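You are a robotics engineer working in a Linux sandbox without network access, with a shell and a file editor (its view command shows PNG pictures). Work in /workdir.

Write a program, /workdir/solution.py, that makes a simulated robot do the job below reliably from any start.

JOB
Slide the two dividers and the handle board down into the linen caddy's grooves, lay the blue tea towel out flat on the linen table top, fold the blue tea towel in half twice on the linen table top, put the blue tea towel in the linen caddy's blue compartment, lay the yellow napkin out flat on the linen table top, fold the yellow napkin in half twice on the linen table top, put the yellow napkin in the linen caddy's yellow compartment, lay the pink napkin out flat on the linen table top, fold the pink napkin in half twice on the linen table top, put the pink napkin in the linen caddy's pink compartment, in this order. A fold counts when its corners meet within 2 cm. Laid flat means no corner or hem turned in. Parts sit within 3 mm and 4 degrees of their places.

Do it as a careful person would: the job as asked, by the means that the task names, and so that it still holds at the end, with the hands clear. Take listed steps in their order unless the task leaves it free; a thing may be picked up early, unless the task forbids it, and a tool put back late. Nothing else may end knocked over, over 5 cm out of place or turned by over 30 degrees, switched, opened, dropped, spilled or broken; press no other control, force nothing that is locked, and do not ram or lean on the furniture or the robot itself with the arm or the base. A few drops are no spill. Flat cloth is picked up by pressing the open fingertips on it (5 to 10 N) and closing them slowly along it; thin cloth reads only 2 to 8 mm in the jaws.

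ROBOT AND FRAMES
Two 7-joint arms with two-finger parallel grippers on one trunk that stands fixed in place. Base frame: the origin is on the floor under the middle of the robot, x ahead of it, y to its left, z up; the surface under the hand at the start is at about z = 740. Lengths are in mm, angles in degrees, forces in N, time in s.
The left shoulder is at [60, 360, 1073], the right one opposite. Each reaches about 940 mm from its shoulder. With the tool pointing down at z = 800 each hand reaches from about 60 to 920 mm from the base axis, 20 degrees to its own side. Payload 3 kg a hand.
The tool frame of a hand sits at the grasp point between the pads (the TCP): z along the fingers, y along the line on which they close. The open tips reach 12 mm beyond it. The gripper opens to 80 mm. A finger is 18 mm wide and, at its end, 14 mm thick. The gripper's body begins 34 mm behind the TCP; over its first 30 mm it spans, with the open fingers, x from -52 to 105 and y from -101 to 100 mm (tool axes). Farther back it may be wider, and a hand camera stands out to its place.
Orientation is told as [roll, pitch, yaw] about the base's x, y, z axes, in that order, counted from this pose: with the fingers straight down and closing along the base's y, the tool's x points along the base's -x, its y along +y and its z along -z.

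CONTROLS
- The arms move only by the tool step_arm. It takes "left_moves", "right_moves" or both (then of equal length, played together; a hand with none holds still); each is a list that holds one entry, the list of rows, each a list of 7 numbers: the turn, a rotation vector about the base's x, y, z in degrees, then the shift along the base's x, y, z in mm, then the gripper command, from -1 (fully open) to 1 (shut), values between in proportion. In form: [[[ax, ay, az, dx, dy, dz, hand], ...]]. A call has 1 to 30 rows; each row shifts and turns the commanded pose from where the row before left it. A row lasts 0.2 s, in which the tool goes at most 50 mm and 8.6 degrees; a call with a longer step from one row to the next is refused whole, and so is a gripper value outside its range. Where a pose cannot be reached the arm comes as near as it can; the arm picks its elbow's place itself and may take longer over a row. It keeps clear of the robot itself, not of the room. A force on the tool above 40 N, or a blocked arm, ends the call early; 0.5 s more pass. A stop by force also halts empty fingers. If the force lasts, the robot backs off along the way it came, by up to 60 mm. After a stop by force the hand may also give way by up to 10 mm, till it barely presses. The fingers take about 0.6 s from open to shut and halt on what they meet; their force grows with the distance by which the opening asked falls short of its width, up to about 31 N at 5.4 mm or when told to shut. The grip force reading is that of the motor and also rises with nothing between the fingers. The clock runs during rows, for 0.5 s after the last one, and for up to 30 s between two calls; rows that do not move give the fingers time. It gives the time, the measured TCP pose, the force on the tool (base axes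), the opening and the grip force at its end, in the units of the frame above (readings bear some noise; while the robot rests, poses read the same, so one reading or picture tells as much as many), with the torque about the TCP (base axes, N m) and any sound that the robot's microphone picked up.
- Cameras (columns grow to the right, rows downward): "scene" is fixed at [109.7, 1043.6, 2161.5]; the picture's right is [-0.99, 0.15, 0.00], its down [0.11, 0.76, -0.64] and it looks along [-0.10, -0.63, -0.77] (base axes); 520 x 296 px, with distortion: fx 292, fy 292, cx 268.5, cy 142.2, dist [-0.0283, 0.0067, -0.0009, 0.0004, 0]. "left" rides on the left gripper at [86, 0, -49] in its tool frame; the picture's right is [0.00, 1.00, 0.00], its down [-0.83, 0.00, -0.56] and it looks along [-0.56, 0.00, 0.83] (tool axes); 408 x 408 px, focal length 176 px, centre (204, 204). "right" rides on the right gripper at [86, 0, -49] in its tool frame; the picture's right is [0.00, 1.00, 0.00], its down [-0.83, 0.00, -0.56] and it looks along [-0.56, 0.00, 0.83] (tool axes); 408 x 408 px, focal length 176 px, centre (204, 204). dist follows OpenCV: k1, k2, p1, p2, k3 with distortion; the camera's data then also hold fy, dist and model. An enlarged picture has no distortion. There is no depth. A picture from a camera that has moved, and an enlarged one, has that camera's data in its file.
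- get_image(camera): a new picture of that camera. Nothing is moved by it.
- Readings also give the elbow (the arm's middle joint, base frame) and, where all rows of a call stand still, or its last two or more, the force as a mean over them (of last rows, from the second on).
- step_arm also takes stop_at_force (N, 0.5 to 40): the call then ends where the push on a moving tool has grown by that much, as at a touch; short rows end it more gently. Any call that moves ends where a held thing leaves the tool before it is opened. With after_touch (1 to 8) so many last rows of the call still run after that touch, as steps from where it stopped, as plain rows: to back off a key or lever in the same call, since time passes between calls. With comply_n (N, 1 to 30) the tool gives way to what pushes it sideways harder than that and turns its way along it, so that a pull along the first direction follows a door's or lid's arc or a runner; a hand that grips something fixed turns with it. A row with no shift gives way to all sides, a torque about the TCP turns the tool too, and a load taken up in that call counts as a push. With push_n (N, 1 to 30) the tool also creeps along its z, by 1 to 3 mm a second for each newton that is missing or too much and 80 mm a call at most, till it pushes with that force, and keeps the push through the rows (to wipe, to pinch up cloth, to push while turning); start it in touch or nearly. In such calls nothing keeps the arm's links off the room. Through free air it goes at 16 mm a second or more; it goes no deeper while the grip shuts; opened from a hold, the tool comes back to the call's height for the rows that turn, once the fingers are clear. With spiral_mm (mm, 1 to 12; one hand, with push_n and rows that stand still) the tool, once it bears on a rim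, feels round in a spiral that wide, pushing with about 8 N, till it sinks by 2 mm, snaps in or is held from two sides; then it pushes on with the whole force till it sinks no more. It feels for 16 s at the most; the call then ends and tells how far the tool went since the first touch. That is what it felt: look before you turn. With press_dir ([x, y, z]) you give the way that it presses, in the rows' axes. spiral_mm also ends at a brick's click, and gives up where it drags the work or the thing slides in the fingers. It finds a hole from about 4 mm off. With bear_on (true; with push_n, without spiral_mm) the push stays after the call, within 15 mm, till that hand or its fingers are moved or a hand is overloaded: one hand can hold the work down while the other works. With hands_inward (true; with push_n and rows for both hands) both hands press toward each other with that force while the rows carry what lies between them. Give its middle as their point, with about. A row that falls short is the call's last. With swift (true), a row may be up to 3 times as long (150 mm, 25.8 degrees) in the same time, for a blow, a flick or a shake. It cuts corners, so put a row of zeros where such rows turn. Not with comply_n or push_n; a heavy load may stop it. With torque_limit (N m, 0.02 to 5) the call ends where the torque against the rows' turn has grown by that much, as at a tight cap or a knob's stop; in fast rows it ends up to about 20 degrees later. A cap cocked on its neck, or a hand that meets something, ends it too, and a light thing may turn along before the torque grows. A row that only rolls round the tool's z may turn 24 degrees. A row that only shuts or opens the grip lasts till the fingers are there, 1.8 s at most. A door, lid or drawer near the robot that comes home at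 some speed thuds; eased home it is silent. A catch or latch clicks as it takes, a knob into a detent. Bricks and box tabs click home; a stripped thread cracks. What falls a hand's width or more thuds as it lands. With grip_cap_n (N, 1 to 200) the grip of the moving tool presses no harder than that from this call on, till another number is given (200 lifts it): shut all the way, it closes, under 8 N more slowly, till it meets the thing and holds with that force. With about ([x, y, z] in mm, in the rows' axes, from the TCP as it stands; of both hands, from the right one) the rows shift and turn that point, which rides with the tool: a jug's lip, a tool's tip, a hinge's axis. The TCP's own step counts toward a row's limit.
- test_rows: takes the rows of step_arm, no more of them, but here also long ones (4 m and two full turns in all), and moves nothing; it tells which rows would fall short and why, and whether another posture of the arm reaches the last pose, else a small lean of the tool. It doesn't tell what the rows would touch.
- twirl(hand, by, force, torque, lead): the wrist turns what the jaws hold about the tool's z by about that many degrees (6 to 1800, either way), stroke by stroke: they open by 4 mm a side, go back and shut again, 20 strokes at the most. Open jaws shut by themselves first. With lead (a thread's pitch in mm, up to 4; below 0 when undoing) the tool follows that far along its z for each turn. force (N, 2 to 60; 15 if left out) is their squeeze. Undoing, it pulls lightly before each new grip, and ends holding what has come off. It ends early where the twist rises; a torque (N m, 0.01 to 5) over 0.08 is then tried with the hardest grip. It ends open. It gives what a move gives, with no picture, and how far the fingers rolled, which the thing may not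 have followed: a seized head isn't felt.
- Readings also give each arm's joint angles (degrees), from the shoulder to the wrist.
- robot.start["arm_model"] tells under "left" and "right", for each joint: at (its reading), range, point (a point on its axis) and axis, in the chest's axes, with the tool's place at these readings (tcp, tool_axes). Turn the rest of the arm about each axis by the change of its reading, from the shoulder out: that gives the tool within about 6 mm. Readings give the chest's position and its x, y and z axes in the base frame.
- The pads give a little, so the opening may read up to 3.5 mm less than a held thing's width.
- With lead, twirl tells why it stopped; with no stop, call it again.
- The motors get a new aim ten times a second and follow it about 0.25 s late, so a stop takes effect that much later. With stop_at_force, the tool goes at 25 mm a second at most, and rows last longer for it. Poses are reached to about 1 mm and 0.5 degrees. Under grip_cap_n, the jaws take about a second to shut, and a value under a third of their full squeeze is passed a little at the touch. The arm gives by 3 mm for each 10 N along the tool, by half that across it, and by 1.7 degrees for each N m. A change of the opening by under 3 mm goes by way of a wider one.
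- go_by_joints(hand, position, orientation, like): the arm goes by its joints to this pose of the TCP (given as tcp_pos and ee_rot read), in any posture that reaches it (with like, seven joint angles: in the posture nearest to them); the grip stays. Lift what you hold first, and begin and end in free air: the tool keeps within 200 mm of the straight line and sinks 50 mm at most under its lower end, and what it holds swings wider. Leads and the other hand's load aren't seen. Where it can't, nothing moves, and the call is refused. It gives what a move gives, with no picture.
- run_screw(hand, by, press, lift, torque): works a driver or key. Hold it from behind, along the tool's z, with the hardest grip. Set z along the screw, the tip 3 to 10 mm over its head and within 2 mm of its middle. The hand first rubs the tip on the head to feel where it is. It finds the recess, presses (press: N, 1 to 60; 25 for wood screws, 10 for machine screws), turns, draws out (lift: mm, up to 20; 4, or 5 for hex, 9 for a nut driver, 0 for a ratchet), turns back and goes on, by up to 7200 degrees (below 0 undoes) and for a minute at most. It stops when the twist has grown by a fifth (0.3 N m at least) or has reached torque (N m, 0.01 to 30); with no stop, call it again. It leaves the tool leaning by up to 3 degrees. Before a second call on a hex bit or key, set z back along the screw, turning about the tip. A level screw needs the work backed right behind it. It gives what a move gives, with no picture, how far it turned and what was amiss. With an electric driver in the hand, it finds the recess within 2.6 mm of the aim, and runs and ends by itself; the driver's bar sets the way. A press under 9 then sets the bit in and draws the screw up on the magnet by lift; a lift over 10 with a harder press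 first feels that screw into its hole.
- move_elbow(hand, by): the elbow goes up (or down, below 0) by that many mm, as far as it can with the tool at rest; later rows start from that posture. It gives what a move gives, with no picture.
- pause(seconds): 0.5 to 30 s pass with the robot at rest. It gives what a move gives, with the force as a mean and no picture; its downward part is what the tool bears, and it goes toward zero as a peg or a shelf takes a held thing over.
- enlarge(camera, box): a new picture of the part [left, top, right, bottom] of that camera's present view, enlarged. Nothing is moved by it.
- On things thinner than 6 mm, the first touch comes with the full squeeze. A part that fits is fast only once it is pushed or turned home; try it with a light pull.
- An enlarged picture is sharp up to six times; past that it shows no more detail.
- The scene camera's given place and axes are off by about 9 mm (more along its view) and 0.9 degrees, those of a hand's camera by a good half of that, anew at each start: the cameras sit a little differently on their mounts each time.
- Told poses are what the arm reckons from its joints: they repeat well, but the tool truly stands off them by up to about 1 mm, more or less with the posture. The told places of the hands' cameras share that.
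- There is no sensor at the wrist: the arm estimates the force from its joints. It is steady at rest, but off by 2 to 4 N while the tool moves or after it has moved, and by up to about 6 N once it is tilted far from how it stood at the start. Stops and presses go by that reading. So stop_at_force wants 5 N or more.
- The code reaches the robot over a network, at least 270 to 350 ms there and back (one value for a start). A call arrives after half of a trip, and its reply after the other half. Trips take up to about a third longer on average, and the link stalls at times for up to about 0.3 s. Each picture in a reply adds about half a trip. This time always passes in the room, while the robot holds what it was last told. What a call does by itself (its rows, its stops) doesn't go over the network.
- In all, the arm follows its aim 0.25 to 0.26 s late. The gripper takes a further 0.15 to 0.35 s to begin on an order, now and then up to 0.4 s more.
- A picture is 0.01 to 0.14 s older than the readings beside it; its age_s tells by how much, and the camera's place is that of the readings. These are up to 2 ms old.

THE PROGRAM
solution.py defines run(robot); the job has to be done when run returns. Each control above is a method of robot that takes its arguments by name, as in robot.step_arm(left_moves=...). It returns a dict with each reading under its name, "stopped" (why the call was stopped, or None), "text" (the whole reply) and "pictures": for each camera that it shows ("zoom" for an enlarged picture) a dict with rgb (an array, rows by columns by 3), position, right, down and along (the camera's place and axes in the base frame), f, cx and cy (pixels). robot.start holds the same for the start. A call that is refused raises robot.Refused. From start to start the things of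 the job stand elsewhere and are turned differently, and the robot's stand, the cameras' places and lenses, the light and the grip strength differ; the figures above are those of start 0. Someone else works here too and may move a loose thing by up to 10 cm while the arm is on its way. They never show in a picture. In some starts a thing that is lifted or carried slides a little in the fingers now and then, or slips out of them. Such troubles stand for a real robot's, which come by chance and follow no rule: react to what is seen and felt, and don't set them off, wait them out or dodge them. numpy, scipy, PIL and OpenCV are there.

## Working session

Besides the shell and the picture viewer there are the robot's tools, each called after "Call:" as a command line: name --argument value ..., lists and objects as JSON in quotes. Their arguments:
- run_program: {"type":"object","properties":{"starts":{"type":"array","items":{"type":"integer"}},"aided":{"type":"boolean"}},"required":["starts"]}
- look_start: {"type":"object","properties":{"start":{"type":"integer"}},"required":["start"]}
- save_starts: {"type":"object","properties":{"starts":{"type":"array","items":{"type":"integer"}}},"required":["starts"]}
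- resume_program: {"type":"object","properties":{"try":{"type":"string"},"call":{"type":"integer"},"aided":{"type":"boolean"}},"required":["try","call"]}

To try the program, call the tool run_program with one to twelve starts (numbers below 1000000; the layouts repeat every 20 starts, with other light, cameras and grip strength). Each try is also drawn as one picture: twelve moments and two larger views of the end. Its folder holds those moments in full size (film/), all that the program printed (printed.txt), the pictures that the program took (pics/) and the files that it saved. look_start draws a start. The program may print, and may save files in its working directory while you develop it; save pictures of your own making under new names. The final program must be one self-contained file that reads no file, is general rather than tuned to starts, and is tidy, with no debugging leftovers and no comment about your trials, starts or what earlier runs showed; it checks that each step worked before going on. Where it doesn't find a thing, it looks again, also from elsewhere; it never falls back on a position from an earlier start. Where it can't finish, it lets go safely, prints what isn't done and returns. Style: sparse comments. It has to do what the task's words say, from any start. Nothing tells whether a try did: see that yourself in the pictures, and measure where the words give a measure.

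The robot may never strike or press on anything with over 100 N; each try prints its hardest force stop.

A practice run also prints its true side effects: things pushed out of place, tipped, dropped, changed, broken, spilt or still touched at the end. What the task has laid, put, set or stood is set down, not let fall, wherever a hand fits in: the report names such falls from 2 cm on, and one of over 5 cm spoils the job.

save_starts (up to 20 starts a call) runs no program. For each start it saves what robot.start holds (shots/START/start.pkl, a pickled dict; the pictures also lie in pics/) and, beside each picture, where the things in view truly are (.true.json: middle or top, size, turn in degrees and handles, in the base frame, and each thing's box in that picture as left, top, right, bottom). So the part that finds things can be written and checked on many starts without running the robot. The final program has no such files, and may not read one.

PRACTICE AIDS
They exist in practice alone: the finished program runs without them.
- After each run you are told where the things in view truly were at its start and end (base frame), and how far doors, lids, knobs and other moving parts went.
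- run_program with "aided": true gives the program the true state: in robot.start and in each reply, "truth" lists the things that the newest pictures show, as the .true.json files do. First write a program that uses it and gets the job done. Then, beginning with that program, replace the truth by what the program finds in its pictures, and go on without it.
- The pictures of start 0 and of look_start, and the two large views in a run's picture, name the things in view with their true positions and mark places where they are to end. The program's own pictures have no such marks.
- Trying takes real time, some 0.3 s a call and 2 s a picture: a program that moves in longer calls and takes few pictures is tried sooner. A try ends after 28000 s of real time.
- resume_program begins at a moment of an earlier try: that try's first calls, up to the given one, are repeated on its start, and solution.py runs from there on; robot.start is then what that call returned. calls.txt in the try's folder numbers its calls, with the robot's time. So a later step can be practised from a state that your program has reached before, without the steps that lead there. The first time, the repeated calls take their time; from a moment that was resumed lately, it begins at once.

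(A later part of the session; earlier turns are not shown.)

```bash
cd /workdir; for s in 260 261 262 264 265 268 270 273 275 269 271 278; do echo "== $s"; grep -v REACH runs/070_start$s/log.txt | cut -c7-215; done
```

```text
== 260
   0] layout 0
  36] find [732. -12. 765. -91.   0.   0.] true [([733.0, -17.0, 765.0], -91.0, 0), ([771.0, -17.0, 765.0], -91.0, 0)] []
  58] DROPPED
  69] find [715. -16. 765. -90.   2. -84.] true [([715.0, -16.0, 760.0], -91.0, 97), ([771.0, -17.0, 765.0], -91.0, 0)] []
  69] rescue near divider [715. -16. 765. -90.   2. -84.]
 111] handed 55
 121]  reseat 5.7 [ 478. -147.  770.]
 122] rescued ('right', 30.0)
 174] seated near divider
 174] END
== 261
   0] layout 1
  49] find [681. -47. 765. 103.   0.   0.] true [([379.0, -648.0, 3.0], -90.0, 90), ([683.0, -48.0, 765.0], -77.0, 0)] []
  73] find [681. -47. 765. 103.   0.   0.] true [([379.0, -648.0, 3.0], -90.0, 90), ([683.0, -48.0, 765.0], -77.0, 0)] []
  95] DROPPED
 105] find [672. -54. 762. 103.  -0.  71.] true [([379.0, -648.0, 3.0], -90.0, 90), ([674.0, -53.0, 760.0], -77.0, 90)] []
 105] rescue far divider [672. -54. 762. 103.  -0.  71.]
 123]  letgo left 0.0 [653.  -1. 782.] [ 19.   0. -77.]
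 127] rescued None
 138] find [674. -54. 761. -77.   1. -70.] true [([379.0, -648.0, 3.0], -90.0, 90), ([675.0, -53.0, 760.0], -77.0, 90)] []
 138] rescue far divider [674. -54. 761. -77.   1. -70.]
 159]  letgo right 0.0 [ 679. -109.  783.] [-20.  -1. 103.]
 162] rescued None
 174] find [674. -54. 761. 103.  -0.  69.] true [([379.0, -648.0, 3.0], -90.0, 90), ([676.0, -53.0, 760.0], -77.0, 90)] []
 174] rescue far divider [674. -54. 761. 103.  -0.  69.]
 186]  drag False [ 698. -153.  763.] [  8. -35.   0.] []
 203]  drag True [651.  45. 765.] [-18.  78.  -0.] [array([  0., -10.,  -0.])]
 203] rescued None
 212] find [666.  -6. 761. -75.   2. -72.] true [([379.0, -648.0, 3.0], -90.0, 90), ([666.0, -5.0, 760.0], -76.0, 90)] []
 212] rescue far divider [666.  -6. 761. -75.   2. -72.]
 233]  letgo right 0.0 [640.  90. 769.] [-17.  -2. 104.]
 237] rescued None
 249] find [663.  -6. 764. -94.   1. -78.] true [([379.0, -648.0, 3.0], -90.0, 90), ([665.0, -4.0, 760.0], -95.0, 90)] []
 249] rescue far divider [663.  -6. 764. -94.   1. -78.]
 288] handed 55
 301]  reseat 5.6 [ 371. -100.  770.]
 301]  letgo left 5.6 [ 371. -100.  770.] [ 0.  0. -0.]
 305] rescued None
 318] find [418. -98. 762. 180.  -0.   5.] true [([379.0, -648.0, 3.0], -90.0, 90), ([418.0, -100.0, 760.0], 0.0, 179)] [([695.0, -48.0], -76.0)]
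 318] FAILED too long
 318] END
== 262
   0] layout 2
  34] find [ 685. -168.  765.  -86.    0.    0.] true [([685.0, -167.0, 765.0], -87.0, 0), ([723.0, -165.0, 765.0], -87.0, 0)] []
  55] DROPPED
  64] find [ 716. -166.  770.   95.   -2. -126.] true [([702.0, -166.0, 760.0], -86.0, 90), ([725.0, -165.0, 765.0], -86.0, 5)] []
  64] rescue near divider [ 716. -166.  770.   95.   -2. -126.]
  87]  drag True [707. -64. 776.] [-7. 80. -0.] [array([  0., -10.,  -0.])]
  87] rescued None
  96] find [ 696. -121.  764.  -86.    1.   91.] true [([698.0, -120.0, 760.0], -87.0, 90), ([724.0, -165.0, 765.0], -87.0, 0)] []
  96] rescue near divider [ 696. -121.  764.  -86.    1.   91.]
 121] STOP stopped in row 2 (right hand): the held thing left the tool; the commanded pose is now the ['right_moves'] 
 132]  letgo right 0.0 [ 579. -190.  753.] [ 0. -0.  2.]
 135] rescued None
 145] find [ 709. -164.  785.   94.    0.  -78.] true [([697.0, -107.0, 760.0], -87.0, 90), ([724.0, -165.0, 765.0], -86.0, 0)] []
 145] rescue near divider [ 709. -164.  785.   94.    0.  -78.]
 151]  drag False [ 717. -266.  788.] [-70.   0.   0.] []
 166]  drag True [ 709. -164.  788.] [-70.   0.   0.] [array([  0., -10.,   0.])]
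 166] rescued None
 174] find [ 651. -107.  759.  -90.    2.  107.] true [([652.0, -106.0, 755.0], -91.0, 73), ([724.0, -165.0, 765.0], -87.0, 0)] []
 174] rescue near divider [ 651. -107.  759.  -90.    2.  107.]
 198]  letgo right 0.0 [ 648. -137.  768.] [-16.  -2.  90.]
 201] rescued None
 212] find [ 637. -107.  751.  -92.    2.   89.] true [([637.0, -106.0, 747.0], -92.0, 92), ([724.0, -165.0, 765.0], -87.0, 0)] []
 212] rescue near divider [ 637. -107.  751.  -92.    2.   89.]
 228]  letgo right 0.0 [ 636. -163.  770.] [ 1. -2. 88.]
 232] rescued None
 242] find [ 638. -107.  751.  -93.    2.  -91.] true [([637.0, -106.0, 747.0], -92.0, 92), ([725.0, -165.0, 765.0], -87.0, 0)] []
 242] rescue near divider [ 638. -107.  751.  -93.    2.  -91.]
 265]  drag True [ 635. -187.  751.] [-140.  -54.    0.] [array([ 0., -0., -0.])]
 265] rescued None
 273] find [ 726. -163.  764.  -86.    1.   -4.] true [([499.0, -160.0, 745.0], -93.0, 88), ([725.0, -165.0, 765.0], -87.0, 0)] []
 340] seated near divider
 340] END
== 264
   0] layout 4
  63] find [ 770. -176.  765.  -86.    0.    0.] true [([775.0, -179.0, 780.0], -86.0, 10)] []
  82] DROPPED
  92] find [ 823. -180.  767.   90.   -4.   41.] true [([832.0, -180.0, 770.0], -90.0, 35)] []
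  92] rescue handle board [ 823. -180.  767.   90.   -4.   41.]
  92]  drag False [ 823. -180.  770.] [-70.   0.   0.] []
  92]  drag False [ 823. -282.  764.] [-70.   0.   0.] []
  92]  drag False [ 823. -180.  770.] [-40.   0.   0.] []
  92]  drag False [ 823. -282.  764.] [-40.   0.   0.] []
  92]  drag False [824. -78. 777.] [ 1. 80. -0.] []
  92]  drag False [ 823. -282.  764.] [ -0. -54.   0.] []
  92] rescued None
 105] find [ 824. -180.  763.  -91.    2.  -36.] true [([832.0, -180.0, 770.0], -90.0, 35)] []
 105] rescue handle board [ 824. -180.  763.  -91.    2.  -36.]
 105]  drag False [ 824. -180.  766.] [-70.   0.   0.] []
 105]  drag False [ 822. -282.  763.] [-70.   0.   0.] []
 105]  drag False [ 824. -180.  766.] [-40.   0.   0.] []
 105]  drag False [ 822. -282.  763.] [-40.   0.   0.] []
 105]  drag False [826. -78. 769.] [ 1. 80. -0.] []
 105]  drag False [ 822. -282.  763.] [ -1. -54.   0.] []
 105] rescued None
 117] find [ 823. -180.  763.   89.   -1.   34.] true [([832.0, -180.0, 770.0], -90.0, 35)] []
 117] rescue handle board [ 823. -180.  763.   89.   -1.   34.]
 117]  drag False [ 823. -180.  766.] [-70.   0.   0.] []
 117]  drag False [ 821. -282.  764.] [-70.   0.   0.] []
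 117]  drag False [ 823. -180.  766.] [-40.   0.   0.] []
 117]  drag False [ 821. -282.  764.] [-40.   0.   0.] []
 117]  drag False [825. -78. 767.] [ 2. 80. -0.] []
 117]  drag False [ 821. -282.  764.] [ -1. -55.   0.] []
 117] rescued None
 129] find [ 822. -181.  767.   89.   -3.   36.] true [([832.0, -180.0, 770.0], -90.0, 35)] []
 129] rescue handle board [ 822. -181.  767.   89.   -3.   36.]
 129]  drag False [ 822. -181.  770.] [-70.   0.   0.] []
 129]  drag False [ 820. -283.  765.] [-70.   0.   0.] []
 129]  drag False [ 822. -181.  770.] [-40.   0.   0.] []
 129]  drag False [ 820. -283.  765.] [-40.   0.   0.] []
 129]  drag False [824. -79. 775.] [ 1. 80. -0.] []
 129]  drag False [ 820. -283.  765.] [ -1. -53.   0.] []
 129] rescued None
 142] find [ 828. -181.  754.   86.    5.   41.] true [([832.0, -180.0, 770.0], -90.0, 35)] []
 142] rescue handle board [ 828. -181.  754.   86.    5.   41.]
 142]  drag False [834. -79. 749.] [ 5. 80. -0.] []
 142]  drag False [ 821. -282.  765.] [ -4. -54.   0.] []
 142]  drag False [ 833. -101.  750.] [-149.  -18.    0.] []
 142]  drag False [ 822. -260.  763.] [-149.  -18.    0.] []
 142]  drag False [ 828. -181.  757.] [-149.  -18.    0.] []
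 142] rescued None
 154] find [ 823. -180.  764.  -92.    2.  -38.] true [([832.0, -180.0, 770.0], -90.0, 35)] []
 154] rescue handle board [ 823. -180.  764.  -92.    2.  -38.]
 154]  drag False [ 823. -180.  767.] [-70.   0.   0.] []
 154]  drag False [ 820. -282.  763.] [-70.   0.   0.] []
 154]  drag False [ 823. -180.  767.] [-40.   0.   0.] []
 154]  drag False [ 820. -282.  763.] [-40.   0.   0.] []
 154]  drag False [826. -78. 771.] [ 2. 80. -0.] []
 154]  drag False [ 820. -282.  763.] [ -1. -54.   0.] []
 154] rescued None
 165] find [ 823. -181.  765.  -91.    2.  -39.] true [([832.0, -180.0, 770.0], -90.0, 35)] []
 165] rescue handle board [ 823. -181.  765.  -91.    2.  -39.]
 165]  drag False [ 823. -181.  768.] [-70.   0.   0.] []
 165]  drag False [ 821. -283.  763.] [-70.   0.   0.] []
 165]  drag False [ 823. -181.  768.] [-40.   0.   0.] []
 165]  drag False [ 821. -283.  763.] [-40.   0.   0.] []
 165]  drag False [825. -79. 772.] [ 2. 80. -0.] []
 165]  drag False [ 821. -283.  763.] [ -1. -53.   0.] []
 165] rescued None
 176] find [ 822. -180.  766.  -91.    3.  -36.] true [([832.0, -180.0, 770.0], -90.0, 35)] []
 176] rescue handle board [ 822. -180.  766.  -91.    3.  -36.]
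 176]  drag False [ 822. -180.  769.] [-70.   0.   0.] []
 176]  drag False [ 821. -282.  764.] [-70.   0.   0.] []
 176]  drag False [ 822. -180.  769.] [-40.   0.   0.] []
 176]  drag False [ 821. -282.  764.] [-40.   0.   0.] []
 176]  drag False [823. -78. 774.] [ 1. 80. -0.] []
 176]  drag False [ 821. -282.  764.] [ -0. -54.   0.] []
 176] rescued None
 188] find [ 822. -180.  767.   89.   -4.   37.] true [([832.0, -180.0, 770.0], -90.0, 35)] []
 188] rescue handle board [ 822. -180.  767.   89.   -4.   37.]
 188]  drag False [ 822. -180.  770.] [-70.   0.   0.] []
 188]  drag False [ 820. -282.  762.] [-70.   0.   0.] []
 188]  drag False [ 822. -180.  770.] [-40.   0.   0.] []
 188]  drag False [ 820. -282.  762.] [-40.   0.   0.] []
 188]  drag False [823. -79. 777.] [ 1. 80. -0.] []
 188]  drag False [ 820. -282.  762.] [ -1. -54.   0.] []
 188] rescued None
 199] find [ 823. -180.  765.  -91.    3.  -38.] true [([832.0, -180.0, 770.0], -90.0, 35)] []
 199] rescue handle board [ 823. -180.  765.  -91.    3.  -38.]
 199]  drag False [ 823. -180.  768.] [-70.   0.   0.] []
 199]  drag False [ 821. -282.  762.] [-70.   0.   0.] []
 199]  drag False [ 823. -180.  768.] [-40.   0.   0.] []
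 199]  drag False [ 821. -282.  762.] [-40.   0.   0.] []
 199]  drag False [824. -78. 774.] [ 1. 80. -0.] []
 199]  drag False [ 821. -282.  762.] [ -1. -54.   0.] []
 199] rescued None
 211] find [ 821. -182.  767.   89.   -2.   32.] true [([832.0, -180.0, 770.0], -90.0, 35)] []
 211] rescue handle board [ 821. -182.  767.   89.   -2.   32.]
 211]  drag False [ 821. -182.  770.] [-70.   0.   0.] []
 211]  drag False [ 819. -284.  767.] [-70.   0.   0.] []
 211]  drag False [ 821. -182.  770.] [-40.   0.   0.] []
 211]  drag False [ 819. -284.  767.] [-40.   0.   0.] []
 211]  drag False [822. -80. 773.] [ 1. 80. -0.] []
 211]  drag False [ 819. -284.  767.] [ -1. -53.   0.] []
 211] rescued None
 222] find [ 823. -180.  766.  -91.    4.  -39.] true [([832.0, -180.0, 770.0], -90.0, 35)] []
 222] rescue handle board [ 823. -180.  766.  -91.    4.  -39.]
 222]  drag False [ 823. -180.  769.] [-70.   0.   0.] []
 222]  drag False [ 822. -282.  762.] [-70.   0.   0.] []
 222]  drag False [ 823. -180.  769.] [-40.   0.   0.] []
 222]  drag False [ 822. -282.  762.] [-40.   0.   0.] []
 222]  drag False [824. -79. 775.] [ 1. 80. -0.] []
 222]  drag False [ 822. -282.  762.] [ -1. -54.   0.] []
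 222] rescued None
 234] find [ 822. -180.  768.   89.   -3.   38.] true [([832.0, -180.0, 770.0], -90.0, 35)] []
 234] rescue handle board [ 822. -180.  768.   89.   -3.   38.]
 234]  drag False [ 822. -180.  771.] [-70.   0.   0.] []
 234]  drag False [ 820. -282.  765.] [-70.   0.   0.] []
 234]  drag False [ 822. -180.  771.] [-40.   0.   0.] []
 234]  drag False [ 820. -282.  765.] [-40.   0.   0.] []
 234]  drag False [824. -79. 776.] [ 1. 80. -0.] []
 234]  drag False [ 820. -282.  765.] [ -1. -54.   0.] []
 234] rescued None
 246] find [ 821. -180.  767.   89.   -4.   36.] true [([832.0, -180.0, 770.0], -90.0, 35)] []
 246] rescue handle board [ 821. -180.  767.   89.   -4.   36.]
 246]  drag False [ 821. -180.  770.] [-70.   0.   0.] []
 246]  drag False [ 820. -282.  763.] [-70.   0.   0.] []
 246]  drag False [ 821. -180.  770.] [-40.   0.   0.] []
 246]  drag False [ 820. -282.  763.] [-40.   0.   0.] []
 246]  drag False [823. -78. 777.] [ 1. 80. -0.] []
 246]  drag False [ 820. -282.  763.] [ -1. -54.   0.] []
 246] rescued None
 259] find [ 827. -180.  753.  -92.   -1.  -37.] true [([832.0, -180.0, 770.0], -90.0, 35)] []
 259] rescue handle board [ 827. -180.  753.  -92.   -1.  -37.]
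 259]  drag False [830. -78. 754.] [ 3. 80. -0.] []
 259]  drag False [ 824. -282.  759.] [ -2. -55.   0.] []
 259]  drag False [ 830. -100.  754.] [-149.  -18.    0.] []
 259]  drag False [ 824. -260.  758.] [-149.  -18.    0.] []
 259]  drag False [ 827. -180.  756.] [-149.  -18.    0.] []
 259] rescued None
 259] FAILED the handle board would not go into its grooves
 259] END
== 265
   0] layout 5
  60] find [821.   1. 765. -82.   0.   0.] true [([829.0, 0.0, 780.0], -82.0, 10)] []
  89] find [821.   1. 765.  98.   0.   0.] true [([829.0, 0.0, 780.0], -82.0, 10)] []
 112] DROPPED
 122] find [803.  -6. 765. -83.  -0.  91.] true [([792.0, -6.0, 760.0], -83.0, 90)] []
 122] rescue handle board [803.  -6. 765. -83.  -0.  91.]
 160] handed 55
 175]  reseat 5.7 [475. -49. 800.]
 176] rescued ('right', 60.0)
 226] seated handle board
 226] END
== 268
   0] layout 8
  64] find [786. -98. 765. -89.   0.   0.] true [([792.0, -96.0, 780.0], -89.0, 11)] []
  88] find [ 786. -102.  765.   91.    0.    0.] true [([792.0, -104.0, 780.0], -89.0, 11)] []
 110] DROPPED
 122] find [794. -97. 763.  84.  -0. -89.] true [([782.0, -94.0, 760.0], -96.0, 90)] []
 122] rescue handle board [794. -97. 763.  84.  -0. -89.]
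 138]  drag True [ 783. -198.  766.] [-40.   0.   0.] [array([0., 0., 0.])]
 138] rescued None
 148] find [ 768.  -97.  763. -104.    0.   90.] true [([755.0, -92.0, 760.0], -104.0, 90)] []
 148] rescue handle board [ 768.  -97.  763. -104.    0.   90.]
 184] handed 45.0
 198]  reseat 5.6 [ 423. -150.  800.]
 201] rescued ('left', 60.0)
 252] again 5.6
 265]  reseat 5.6 [ 429. -149.  800.]
 316] again 5.6
 328]  reseat 5.6 [ 430. -150.  800.]
 383] again 5.6
 395]  reseat 5.6 [ 430. -149.  800.]
 445] again 5.6
 458]  reseat 5.6 [ 429. -149.  800.]
 513] again 5.6
 526]  reseat 5.6 [ 430. -150.  800.]
 526]  letgo left 5.6 [ 430. -150.  800.] [ 0. -0.  0.]
 542] find [ 477. -150.  762.   -0.    0.   -2.] true [([477.0, -149.0, 775.0], 0.0, 0)] []
 542] FAILED too long
 542] END
== 270
   0] layout 10
  61] find [ 864. -118.  765.  -88.    0.    0.] true [([870.0, -118.0, 780.0], -88.0, 10)] []
  82] DROPPED
  91] find [ 828. -122.  767.  -81.    1.   93.] true [([816.0, -122.0, 760.0], -82.0, 90)] []
  91] rescue handle board [ 828. -122.  767.  -81.    1.   93.]
 127] handed 55
 140]  reseat 5.6 [ 523. -148.  800.]
 140]  letgo left 5.6 [ 523. -148.  800.] [0. 0. 0.]
 144] rescued None
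 155] find [ 570. -148.  762.    0.   -0.   -4.] true [([569.0, -148.0, 775.0], 0.0, 0)] []
 222] seated handle board
 222] END
== 273
   0] layout 13
  62] find [785.  81. 765. -89.   0.   0.] true [([790.0, 79.0, 780.0], -89.0, 10)] []
  84] DROPPED
  95] find [814.  69. 757. -93.  -1. -49.] true [([823.0, 71.0, 769.0], -93.0, 38)] []
  95] rescue handle board [814.  69. 757. -93.  -1. -49.]
  95]  drag False [814.  69. 760.] [-70.   0.   0.] []
  95]  drag False [808. -32. 761.] [-70.   0.   0.] []
< truncated lines 277-332 >
...40]  drag False [810. -34. 759.] [-70.   0.   0.] []
 242]  drag False [813.  68. 760.] [-70.   0.   0.] []
 242]  drag False [813.  68. 760.] [-70.   0.   0.] []
 242]  drag False [810. -34. 759.] [-70.   0.   0.] []
 242]  drag False [813.  68. 760.] [-40.   0.   0.] []
 242]  drag False [810. -34. 759.] [-40.   0.   0.] []
 242]  drag False [816. 170. 761.] [ 2. 80. -0.] []
 242]  drag False [810. -34. 759.] [ -2. -55.   0.] []
 242] rescued None
 253] find [815.  71. 753. -91.   1. -57.] true [([826.0, 71.0, 762.0], -91.0, 54)] []
 253] rescue handle board [815.  71. 753. -91.   1. -57.]
 253]  drag False [817. 173. 757.] [ 2. 80. -0.] []
 253]  drag False [813. -31. 755.] [ -1. -57.   0.] []
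 253]  drag False [816. 151. 757.] [-149.  -20.    0.] []
 253]  drag False [813.  -9. 755.] [-149.  -20.    0.] []
 253]  drag False [815.  71. 756.] [-149.  -20.    0.] []
 253] rescued None
 265] find [813.  69. 757.  88.  -1.  57.] true [([826.0, 71.0, 762.0], -91.0, 54)] []
 265] rescue handle board [813.  69. 757.  88.  -1.  57.]
 272]  drag False [810. -33. 759.] [-40.   0.   0.] []
 273]  drag False [813.  69. 760.] [-40.   0.   0.] []
 274]  drag False [810. -33. 759.] [-70.   0.   0.] []
 276]  drag False [813.  69. 760.] [-70.   0.   0.] []
 276]  drag False [813.  69. 760.] [-70.   0.   0.] []
 276]  drag False [810. -33. 759.] [-70.   0.   0.] []
 276]  drag False [813.  69. 760.] [-40.   0.   0.] []
 276]  drag False [810. -33. 759.] [-40.   0.   0.] []
 276]  drag False [816. 171. 761.] [ 2. 80. -0.] []
 276]  drag False [810. -33. 759.] [ -2. -56.   0.] []
 276] rescued None
 287] find [813.  69. 757.  89.  -1.  56.] true [([826.0, 71.0, 762.0], -91.0, 54)] []
 287] rescue handle board [813.  69. 757.  89.  -1.  56.]
 294]  drag False [810. -33. 759.] [-40.   0.   0.] []
 295]  drag False [813.  69. 760.] [-40.   0.   0.] []
 297]  drag False [810. -33. 759.] [-70.   0.   0.] []
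 298]  drag False [813.  69. 760.] [-70.   0.   0.] []
 298]  drag False [813.  69. 760.] [-70.   0.   0.] []
 298]  drag False [810. -33. 759.] [-70.   0.   0.] []
 298]  drag False [813.  69. 760.] [-40.   0.   0.] []
 298]  drag False [810. -33. 759.] [-40.   0.   0.] []
 298]  drag False [816. 171. 761.] [ 2. 80. -0.] []
 298]  drag False [810. -33. 759.] [ -1. -56.   0.] []
 298] rescued None
 309] find [814.  69. 756.  89.  -1.  56.] true [([826.0, 71.0, 762.0], -91.0, 54)] []
 309] FAILED too long
 309] END
== 275
   0] layout 15
  63] find [719. -59. 765.  80.   0.   0.] true [([725.0, -60.0, 780.0], -101.0, 10)] []
  81] DROPPED
  91] find [747. -63. 768.  91.  -2.  55.] true [([762.0, -62.0, 774.0], -90.0, 65)] []
  91] rescue handle board [747. -63. 768.  91.  -2.  55.]
  95]  drag False [ 749. -165.  768.] [  1. -70.   0.] []
  96]  drag False [ 749. -165.  768.] [-40.   0.   0.] []
 112]  drag True [747. -63. 771.] [-40.   0.   0.] [array([  0.,  32., 180.])]
 112] rescued None
 124] find [751. -62. 768. -88.   2. -54.] true [([766.0, -61.0, 776.0], -90.0, 61)] []
 124] rescue handle board [751. -62. 768. -88.   2. -54.]
 128]  drag False [ 754. -163.  767.] [  2. -72.   0.] []
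 130]  drag False [ 754. -163.  767.] [-40.   0.   0.] []
 131]  drag False [751. -62. 771.] [-40.   0.   0.] []
 132]  drag False [ 754. -163.  767.] [-70.   0.   0.] []
 134]  drag False [751. -62. 771.] [-70.   0.   0.] []
 134]  drag False [751. -62. 771.] [-70.   0.   0.] []
 134]  drag False [ 754. -163.  767.] [-70.   0.   0.] []
 134]  drag False [751. -62. 771.] [-40.   0.   0.] []
 134]  drag False [ 754. -163.  767.] [-40.   0.   0.] []
 134]  drag False [748.  40. 775.] [-2. 80. -0.] []
 134]  drag False [ 754. -163.  767.] [  2. -72.   0.] []
 134] rescued None
 142] find [750. -61. 769. -88.   1. -53.] true [([766.0, -61.0, 776.0], -90.0, 61)] []
 142] rescue handle board [750. -61. 769. -88.   1. -53.]
 147]  drag False [ 753. -162.  770.] [  2. -73.   0.] []
 148]  drag False [ 753. -162.  770.] [-40.   0.   0.] []
 150]  drag False [750. -61. 772.] [-40.   0.   0.] []
 151]  drag False [ 753. -162.  770.] [-70.   0.   0.] []
 152]  drag False [750. -61. 772.] [-70.   0.   0.] []
 152]  drag False [750. -61. 772.] [-70.   0.   0.] []
 152]  drag False [ 753. -162.  770.] [-70.   0.   0.] []
 152]  drag False [750. -61. 772.] [-40.   0.   0.] []
 152]  drag False [ 753. -162.  770.] [-40.   0.   0.] []
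 152]  drag False [748.  41. 774.] [-2. 80. -0.] []
 152]  drag False [ 753. -162.  770.] [  2. -73.   0.] []
 152] rescued None
 161] find [751. -61. 768.  91.  -2.  52.] true [([766.0, -61.0, 776.0], -90.0, 61)] []
 161] rescue handle board [751. -61. 768.  91.  -2.  52.]
 166]  drag False [ 753. -163.  768.] [-40.   0.   0.] []
 167]  drag False [751. -61. 771.] [-40.   0.   0.] []
 168]  drag False [ 753. -163.  768.] [-70.   0.   0.] []
 170]  drag False [751. -61. 771.] [-70.   0.   0.] []
 170]  drag False [751. -61. 771.] [-70.   0.   0.] []
 170]  drag False [ 753. -163.  768.] [-70.   0.   0.] []
 170]  drag False [751. -61. 771.] [-40.   0.   0.] []
 170]  drag False [ 753. -163.  768.] [-40.   0.   0.] []
 170]  drag False [748.  41. 775.] [-2. 80. -0.] []
 170]  drag False [ 753. -163.  768.] [  2. -72.   0.] []
 170] rescued None
 178] find [750. -61. 769. -89.   1. -53.] true [([766.0, -61.0, 776.0], -90.0, 61)] []
 178] rescue handle board [750. -61. 769. -89.   1. -53.]
 183]  drag False [ 753. -163.  771.] [-40.   0.   0.] []
 184]  drag False [750. -61. 772.] [-40.   0.   0.] []
 186]  drag False [ 753. -163.  771.] [-70.   0.   0.] []
 187]  drag False [750. -61. 772.] [-70.   0.   0.] []
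 188]  drag False [ 753. -163.  771.] [  2. -73.   0.] []
 188]  drag False [750. -61. 772.] [-70.   0.   0.] []
 188]  drag False [ 753. -163.  771.] [-70.   0.   0.] []
 188]  drag False [750. -61. 772.] [-40.   0.   0.] []
 188]  drag False [ 753. -163.  771.] [-40.   0.   0.] []
 188]  drag False [748.  41. 774.] [-2. 80. -0.] []
 188]  drag False [ 753. -163.  771.] [  2. -73.   0.] []
 188] rescued None
 198] find [751. -61. 769.  92.  -1.  54.] true [([766.0, -61.0, 776.0], -90.0, 61)] []
 198] rescue handle board [751. -61. 769.  92.  -1.  54.]
 203]  drag False [ 753. -163.  769.] [-40.   0.   0.] []
 204]  drag False [751. -61. 772.] [-40.   0.   0.] []
 206]  drag False [ 753. -163.  769.] [-70.   0.   0.] []
 207]  drag False [751. -61. 772.] [-70.   0.   0.] []
 208]  drag False [ 753. -163.  769.] [  2. -72.   0.] []
 208]  drag False [751. -61. 772.] [-70.   0.   0.] []
 208]  drag False [ 753. -163.  769.] [-70.   0.   0.] []
 208]  drag False [751. -61. 772.] [-40.   0.   0.] []
 208]  drag False [ 753. -163.  769.] [-40.   0.   0.] []
 208]  drag False [748.  41. 775.] [-2. 80. -0.] []
 208]  drag False [ 753. -163.  769.] [  2. -72.   0.] []
 208] rescued None
 218] find [750. -61. 770.  91.  -2.  46.] true [([766.0, -61.0, 776.0], -90.0, 61)] []
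 218] rescue handle board [750. -61. 770.  91.  -2.  46.]
 218]  drag False [750. -61. 773.] [-70.   0.   0.] []
 218]  drag False [ 752. -163.  770.] [-70.   0.   0.] []
 218]  drag False [750. -61. 773.] [-40.   0.   0.] []
 218]  drag False [ 752. -163.  770.] [-40.   0.   0.] []
 218]  drag False [748.  40. 776.] [-2. 80. -0.] []
 218]  drag False [ 752. -163.  770.] [  1. -72.   0.] []
 218] rescued None
 230] find [751. -61. 768. -88.   2. -51.] true [([766.0, -61.0, 776.0], -90.0, 61)] []
 230] rescue handle board [751. -61. 768. -88.   2. -51.]
 234]  drag False [ 754. -163.  767.] [-40.   0.   0.] []
 235]  drag False [751. -61. 771.] [-40.   0.   0.] []
 237]  drag False [ 754. -163.  767.] [-70.   0.   0.] []
 238]  drag False [751. -61. 771.] [-70.   0.   0.] []
 238]  drag False [751. -61. 771.] [-70.   0.   0.] []
 238]  drag False [ 754. -163.  767.] [-70.   0.   0.] []
 238]  drag False [751. -61. 771.] [-40.   0.   0.] []
 238]  drag False [ 754. -163.  767.] [-40.   0.   0.] []
 238]  drag False [748.  41. 775.] [-2. 80. -0.] []
 238]  drag False [ 754. -163.  767.] [  2. -72.   0.] []
 238] rescued None
 246] find [751. -61. 770.  91.  -1.  54.] true [([766.0, -61.0, 776.0], -90.0, 61)] []
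 246] rescue handle board [751. -61. 770.  91.  -1.  54.]
 251]  drag False [ 753. -163.  772.] [-40.   0.   0.] []
 252]  drag False [751. -61. 773.] [-40.   0.   0.] []
 254]  drag False [ 753. -163.  772.] [-70.   0.   0.] []
 255]  drag False [751. -61. 773.] [-70.   0.   0.] []
 256]  drag False [ 753. -163.  772.] [  2. -72.   0.] []
 256]  drag False [751. -61. 773.] [-70.   0.   0.] []
 256]  drag False [ 753. -163.  772.] [-70.   0.   0.] []
 256]  drag False [751. -61. 773.] [-40.   0.   0.] []
 256]  drag False [ 753. -163.  772.] [-40.   0.   0.] []
 256]  drag False [748.  41. 775.] [-2. 80. -0.] []
 256]  drag False [ 753. -163.  772.] [  2. -72.   0.] []
 256] rescued None
 264] find [751. -60. 769.  91.  -2.  53.] true [([766.0, -61.0, 776.0], -90.0, 61)] []
 264] rescue handle board [751. -60. 769.  91.  -2.  53.]
 268]  drag False [751. -60. 772.] [-40.   0.   0.] []
 270]  drag False [ 753. -162.  769.] [-70.   0.   0.] []
 271]  drag False [751. -60. 772.] [-70.   0.   0.] []
 272]  drag False [ 753. -162.  769.] [  2. -73.   0.] []
 274]  drag False [ 753. -162.  769.] [-40.   0.   0.] []
 274]  drag False [751. -60. 772.] [-70.   0.   0.] []
 274]  drag False [ 753. -162.  769.] [-70.   0.   0.] []
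 274]  drag False [751. -60. 772.] [-40.   0.   0.] []
 274]  drag False [ 753. -162.  769.] [-40.   0.   0.] []
 274]  drag False [748.  41. 775.] [-2. 80. -0.] []
 274]  drag False [ 753. -162.  769.] [  2. -73.   0.] []
 274] rescued None
 283] find [749. -61. 771. -89.   2. -41.] true [([766.0, -61.0, 776.0], -90.0, 61)] []
 283] rescue handle board [749. -61. 771. -89.   2. -41.]
 283]  drag False [749. -61. 774.] [-70.   0.   0.] []
 283]  drag False [ 751. -163.  771.] [-70.   0.   0.] []
 283]  drag False [749. -61. 774.] [-40.   0.   0.] []
 283]  drag False [ 751. -163.  771.] [-40.   0.   0.] []
 283]  drag False [747.  41. 777.] [-2. 80. -0.] []
 283]  drag False [ 751. -163.  771.] [  1. -72.   0.] []
 283] rescued None
 295] find [751. -60. 769. -89.   2. -56.] true [([766.0, -61.0, 776.0], -90.0, 61)] []
 295] rescue handle board [751. -60. 769. -89.   2. -56.]
 299]  drag False [751. -60. 772.] [-40.   0.   0.] []
 300]  drag False [ 754. -162.  769.] [-70.   0.   0.] []
 302]  drag False [751. -60. 772.] [-70.   0.   0.] []
 303]  drag False [ 754. -162.  769.] [  2. -73.   0.] []
 304]  drag False [ 754. -162.  769.] [-40.   0.   0.] []
 304]  drag False [751. -60. 772.] [-70.   0.   0.] []
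 304]  drag False [ 754. -162.  769.] [-70.   0.   0.] []
 304]  drag False [751. -60. 772.] [-40.   0.   0.] []
 304]  drag False [ 754. -162.  769.] [-40.   0.   0.] []
 304]  drag False [749.  42. 775.] [-2. 80. -0.] []
 304]  drag False [ 754. -162.  769.] [  2. -73.   0.] []
 304] rescued None
 314] find [751. -61. 770. -89.   1. -55.] true [([766.0, -61.0, 776.0], -90.0, 61)] []
 314] FAILED too long
 314] END
== 269
   0] layout 9
  46] find [633.  31. 765.  92.   0.   0.] true [([370.0, -559.0, 3.0], -89.0, 90), ([632.0, 30.0, 765.0], -88.0, 0)] []
  67] DROPPED
  78] find [651.  25. 765. -92.   2. 100.] true [([370.0, -559.0, 3.0], -89.0, 90), ([648.0, 29.0, 760.0], -88.0, 90)] []
  78] rescue far divider [651.  25. 765. -92.   2. 100.]
  86]  drag False [647. -77. 764.] [-40.   0.   0.] []
  99]  drag True [651.  25. 768.] [-40.   0.   0.] [array([ -0.,  32., 180.])]
  99] rescued None
 112] find [626.  25. 766.  92.  -1.  80.] true [([370.0, -559.0, 3.0], -89.0, 90), ([627.0, 29.0, 760.0], -88.0, 90)] []
 112] rescue far divider [626.  25. 766.  92.  -1.  80.]
 141]  letgo left 38.9 [504.  -0. 753.] [-0. -0.  0.]
 145] rescued None
 158] find [404.  -1. 748. 178.   0.  85.] true [([370.0, -559.0, 3.0], -89.0, 90), ([403.0, 0.0, 743.0], -1.0, 90)] []
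 158] rescue far divider [404.  -1. 748. 178.   0.  85.]
 184]  drag True [404.  -1. 751.] [ 0. 26.  0.] [array([ 0., -0.,  0.])]
 184] rescued None
 194] find [403.  24. 749.   2.  -1. -83.] true [([370.0, -559.0, 3.0], -89.0, 90), ([403.0, 25.0, 743.0], 3.0, 90)] []
 194] rescue far divider [403.  24. 749.   2.  -1. -83.]
 218]  letgo right 0.0 [458.  24. 758.] [ -7.   1. 182.]
 222] rescued None
 234] find [ 401.   37.  747. -175.    1.   80.] true [([370.0, -559.0, 3.0], -89.0, 90), ([401.0, 39.0, 743.0], 6.0, 90)] []
 234] rescue far divider [ 401.   37.  747. -175.    1.   80.]
 250]  letgo right 0.0 [346.  31. 760.] [10. -1.  5.]
 254] rescued None
 263] find [401.  42. 748. 183.   1.  81.] true [([370.0, -559.0, 3.0], -89.0, 90), ([401.0, 44.0, 743.0], 4.0, 90)] []
 263] rescue far divider [401.  42. 748. 183.   1.  81.]
 287]  drag True [503.  48. 752.] [80.  4. -0.] [array([0., 0., 0.])]
 287] rescued None
 297] find [402.  42. 747.   3.  -1.  99.] true [([370.0, -559.0, 3.0], -89.0, 90), ([401.0, 44.0, 743.0], 4.0, 90)] []
 297] rescue far divider [402.  42. 747.   3.  -1.  99.]
 318]  letgo left 0.0 [456.  43. 760.] [  -9.    1. -177.]
 322] rescued None
 335] find [401.  49. 748.   4.  -1. -82.] true [([370.0, -559.0, 3.0], -89.0, 90), ([401.0, 51.0, 743.0], 5.0, 90)] []
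 335] FAILED too long
 335] END
== 271
   0] layout 11
  48] find [ 786. -173.  765.  -83.    0.    0.] true [([395.0, -762.0, 20.0], -90.0, 0), ([785.0, -172.0, 765.0], -83.0, 0)] []
  69] DROPPED
  78] find [ 798. -175.  765.  -82.    2.   88.] true [([395.0, -762.0, 20.0], -90.0, 0), ([800.0, -169.0, 760.0], -83.0, 90)] []
  78] rescue far divider [ 798. -175.  765.  -82.    2.   88.]
 102]  drag True [785. -74. 772.] [-11.  79.  -0.] [array([  0.,  18., 180.])]
 102] rescued None
 113] find [ 792. -124.  764.  -83.    3.  110.] true [([395.0, -762.0, 20.0], -90.0, 0), ([793.0, -118.0, 760.0], -84.0, 90)] []
 113] rescue far divider [ 792. -124.  764.  -83.    3.  110.]
 158]  reseat 5.6 [ 472. -200.  770.]
 160] rescued ('right', 30.0)
 162] NOT IN [80.0, 5.6]
 172]  reseat 5.6 [ 490. -200.  769.]
 210] NOT IN [80.0, 5.8]
 223]  reseat 5.6 [ 482. -199.  770.]
 276] seated far divider
 276] END
== 278
   0] layout 18
  33] find [690.  95. 765.  86.   0.   0.] true [([693.0, 95.0, 765.0], -94.0, 0), ([730.0, 92.0, 765.0], -94.0, 0)] []
  53] DROPPED
  68] find [673.  94. 767.  86.  -0.  77.] true [([674.0, 98.0, 759.0], -94.0, 110), ([730.0, 92.0, 765.0], -94.0, 0)] []
  68] rescue near divider [673.  94. 767.  86.  -0.  77.]
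 102]  reseat 5.5 [424.  -0. 769.]
 104] rescued ('left', 30.0)
 158] again 5.5
 170]  reseat 5.5 [426.   1. 770.]
 207] NOT IN [5.5, 79.6]
 219]  reseat 5.5 [427.  -2. 769.]
 275] again 5.5
 287]  reseat 5.5 [428.  -3. 770.]
 319] NOT IN [5.5, 79.6]
 332]  reseat 5.5 [426.  -3. 770.]
 382] again 5.5
 395]  reseat 5.5 [428.  -2. 770.]
 395]  letgo left 5.5 [428.  -2. 770.] [ 0. -0. -0.]
 409] find [ 474.   -3.  763. -180.    0.    8.] true [([475.0, -2.0, 760.0], 0.0, 180), ([761.0, 89.0, 765.0], -97.0, 10)] [([759.0, 89.0], -97.0)]
 409] FAILED too long
 409] END
```

```bash
cd /workdir; grep -n "" runs/070_start268/log.txt | sed -n 10,30p | cut -c1-230; grep -n "" runs/070_start278/log.txt | sed -n 5,25p | cut -c1-230; awk '$0 ~ /./' runs/070_start278/calls.txt | sed -n 58,84p | cut -c1-260
```

```text
10:[ 236  148] rescue handle board [ 768.  -97.  763. -104.    0.   90.]
11:[ 291  184] handed 45.0
12:[ 319  198]  reseat 5.6 [ 423. -150.  800.]
13:[ 324  201] rescued ('left', 60.0)
14:[ 336  207] REACH left  (row 12: the arm is stretched; short by 13.0 mm and 6.0 degrees) [466.6, -336.8, 874.9]
15:[ 398  243] REACH left  (row 2: the arm is stretched; short by 13.0 mm and 0.0 degrees) [377.1, -381.4, 845.2]
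16:[ 399  244] REACH left  (row 1: the arm is stretched; short by 3.0 mm and 0.0 degrees) [376.7, -381.6, 844.5]
17:[ 409  252] again 5.6
18:[ 434  265]  reseat 5.6 [ 429. -149.  800.]
19:[ 446  271] REACH left  (row 12: the arm is stretched; short by 11.0 mm and 4.0 degrees) [466.9, -336.9, 874.8]
20:[ 504  306] REACH left  (row 2: the arm is stretched; short by 14.0 mm and 0.0 degrees) [376.5, -381.1, 845.0]
21:[ 506  307] REACH left  (row 1: the arm is stretched; short by 3.0 mm and 0.0 degrees) [376.2, -381.3, 844.5]
22:[ 514  316] again 5.6
23:[ 536  328]  reseat 5.6 [ 430. -150.  800.]
24:[ 548  334] REACH left  (row 13: the arm is stretched; short by 11.0 mm and 4.0 degrees) [467.7, -337.7, 874.5]
25:[ 602  374] REACH left  (row 2: the arm is stretched; short by 12.0 mm and 0.0 degrees) [376.7, -381.6, 845.0]
26:[ 603  375] REACH left  (row 1: the arm is stretched; short by 4.0 mm and 0.0 degrees) [376.8, -381.7, 845.4]
27:[ 613  383] again 5.6
28:[ 632  395]  reseat 5.6 [ 430. -149.  800.]
29:[ 644  401] REACH left  (row 13: the arm is stretched; short by 9.0 mm and 3.0 degrees) [467.6, -336.7, 875.0]
30:[ 701  435] REACH left  (row 2: the arm is stretched; short by 13.0 mm and 0.0 degrees) [378.0, -381.5, 845.6]
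5:[ 111   68] find [673.  94. 767.  86.  -0.  77.] true [([674.0, 98.0, 759.0], -94.0, 110), ([730.0, 92.0, 765.0], -94.0, 0)] []
6:[ 111   68] rescue near divider [673.  94. 767.  86.  -0.  77.]
7:[ 175  102]  reseat 5.5 [424.  -0. 769.]
8:[ 179  104] rescued ('left', 30.0)
9:[ 253  147] REACH left  (row 4: the arm is stretched; short by 5.0 mm and 0.0 degrees) [541.7, -285.5, 815.0]
10:[ 254  149] REACH left  (row 3: the arm is stretched; short by 5.0 mm and 0.0 degrees) [540.9, -285.3, 807.8]
11:[ 265  158] again 5.5
12:[ 284  170]  reseat 5.5 [426.   1. 770.]
13:[ 342  207] NOT IN [5.5, 79.6]
14:[ 360  219]  reseat 5.5 [427.  -2. 769.]
15:[ 424  265] REACH left  (row 4: the arm is stretched; short by 8.0 mm and 0.0 degrees) [541.6, -285.4, 816.6]
16:[ 426  266] REACH left  (row 3: the arm is stretched; short by 5.0 mm and 0.0 degrees) [540.7, -285.9, 809.5]
17:[ 436  275] again 5.5
18:[ 453  287]  reseat 5.5 [428.  -3. 770.]
19:[ 498  319] NOT IN [5.5, 79.6]
20:[ 513  332]  reseat 5.5 [426.  -3. 770.]
21:[ 565  372] REACH left  (row 4: the arm is stretched; short by 11.0 mm and 0.0 degrees) [542.5, -284.3, 815.7]
22:[ 566  374] REACH left  (row 3: the arm is stretched; short by 5.0 mm and 0.0 degrees) [540.8, -285.1, 808.7]
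23:[ 573  382] again 5.5
24:[ 588  395]  reseat 5.5 [428.  -2. 770.]
25:[ 588  395]  letgo left 5.5 [428.  -2. 770.] [ 0. -0. -0.]
58 112.8 s step_arm
59 113.8 s step_arm
60 114.9 s step_arm
61 121.8 s step_arm
62 128.7 s step_arm
63 135.5 s step_arm
64 136.6 s step_arm
65 138.9 s step_arm
66 141.0 s step_arm
67 142.5 s step_arm
68 144.5 s step_arm
69 145.6 s step_arm
70 147.2 s step_arm
71 148.7 s step_arm
72 149.8 s step_arm
73 151.0 s step_arm
74 153.1 s step_arm
75 156.0 s step_arm
76 157.8 s step_arm
77 160.3 s step_arm
78 164.1 s step_arm
79 167.3 s step_arm
80 167.7 s get_image
81 170.5 s step_arm
82 172.4 s step_arm
83 172.7 s enlarge
84 176.6 s step_arm
```

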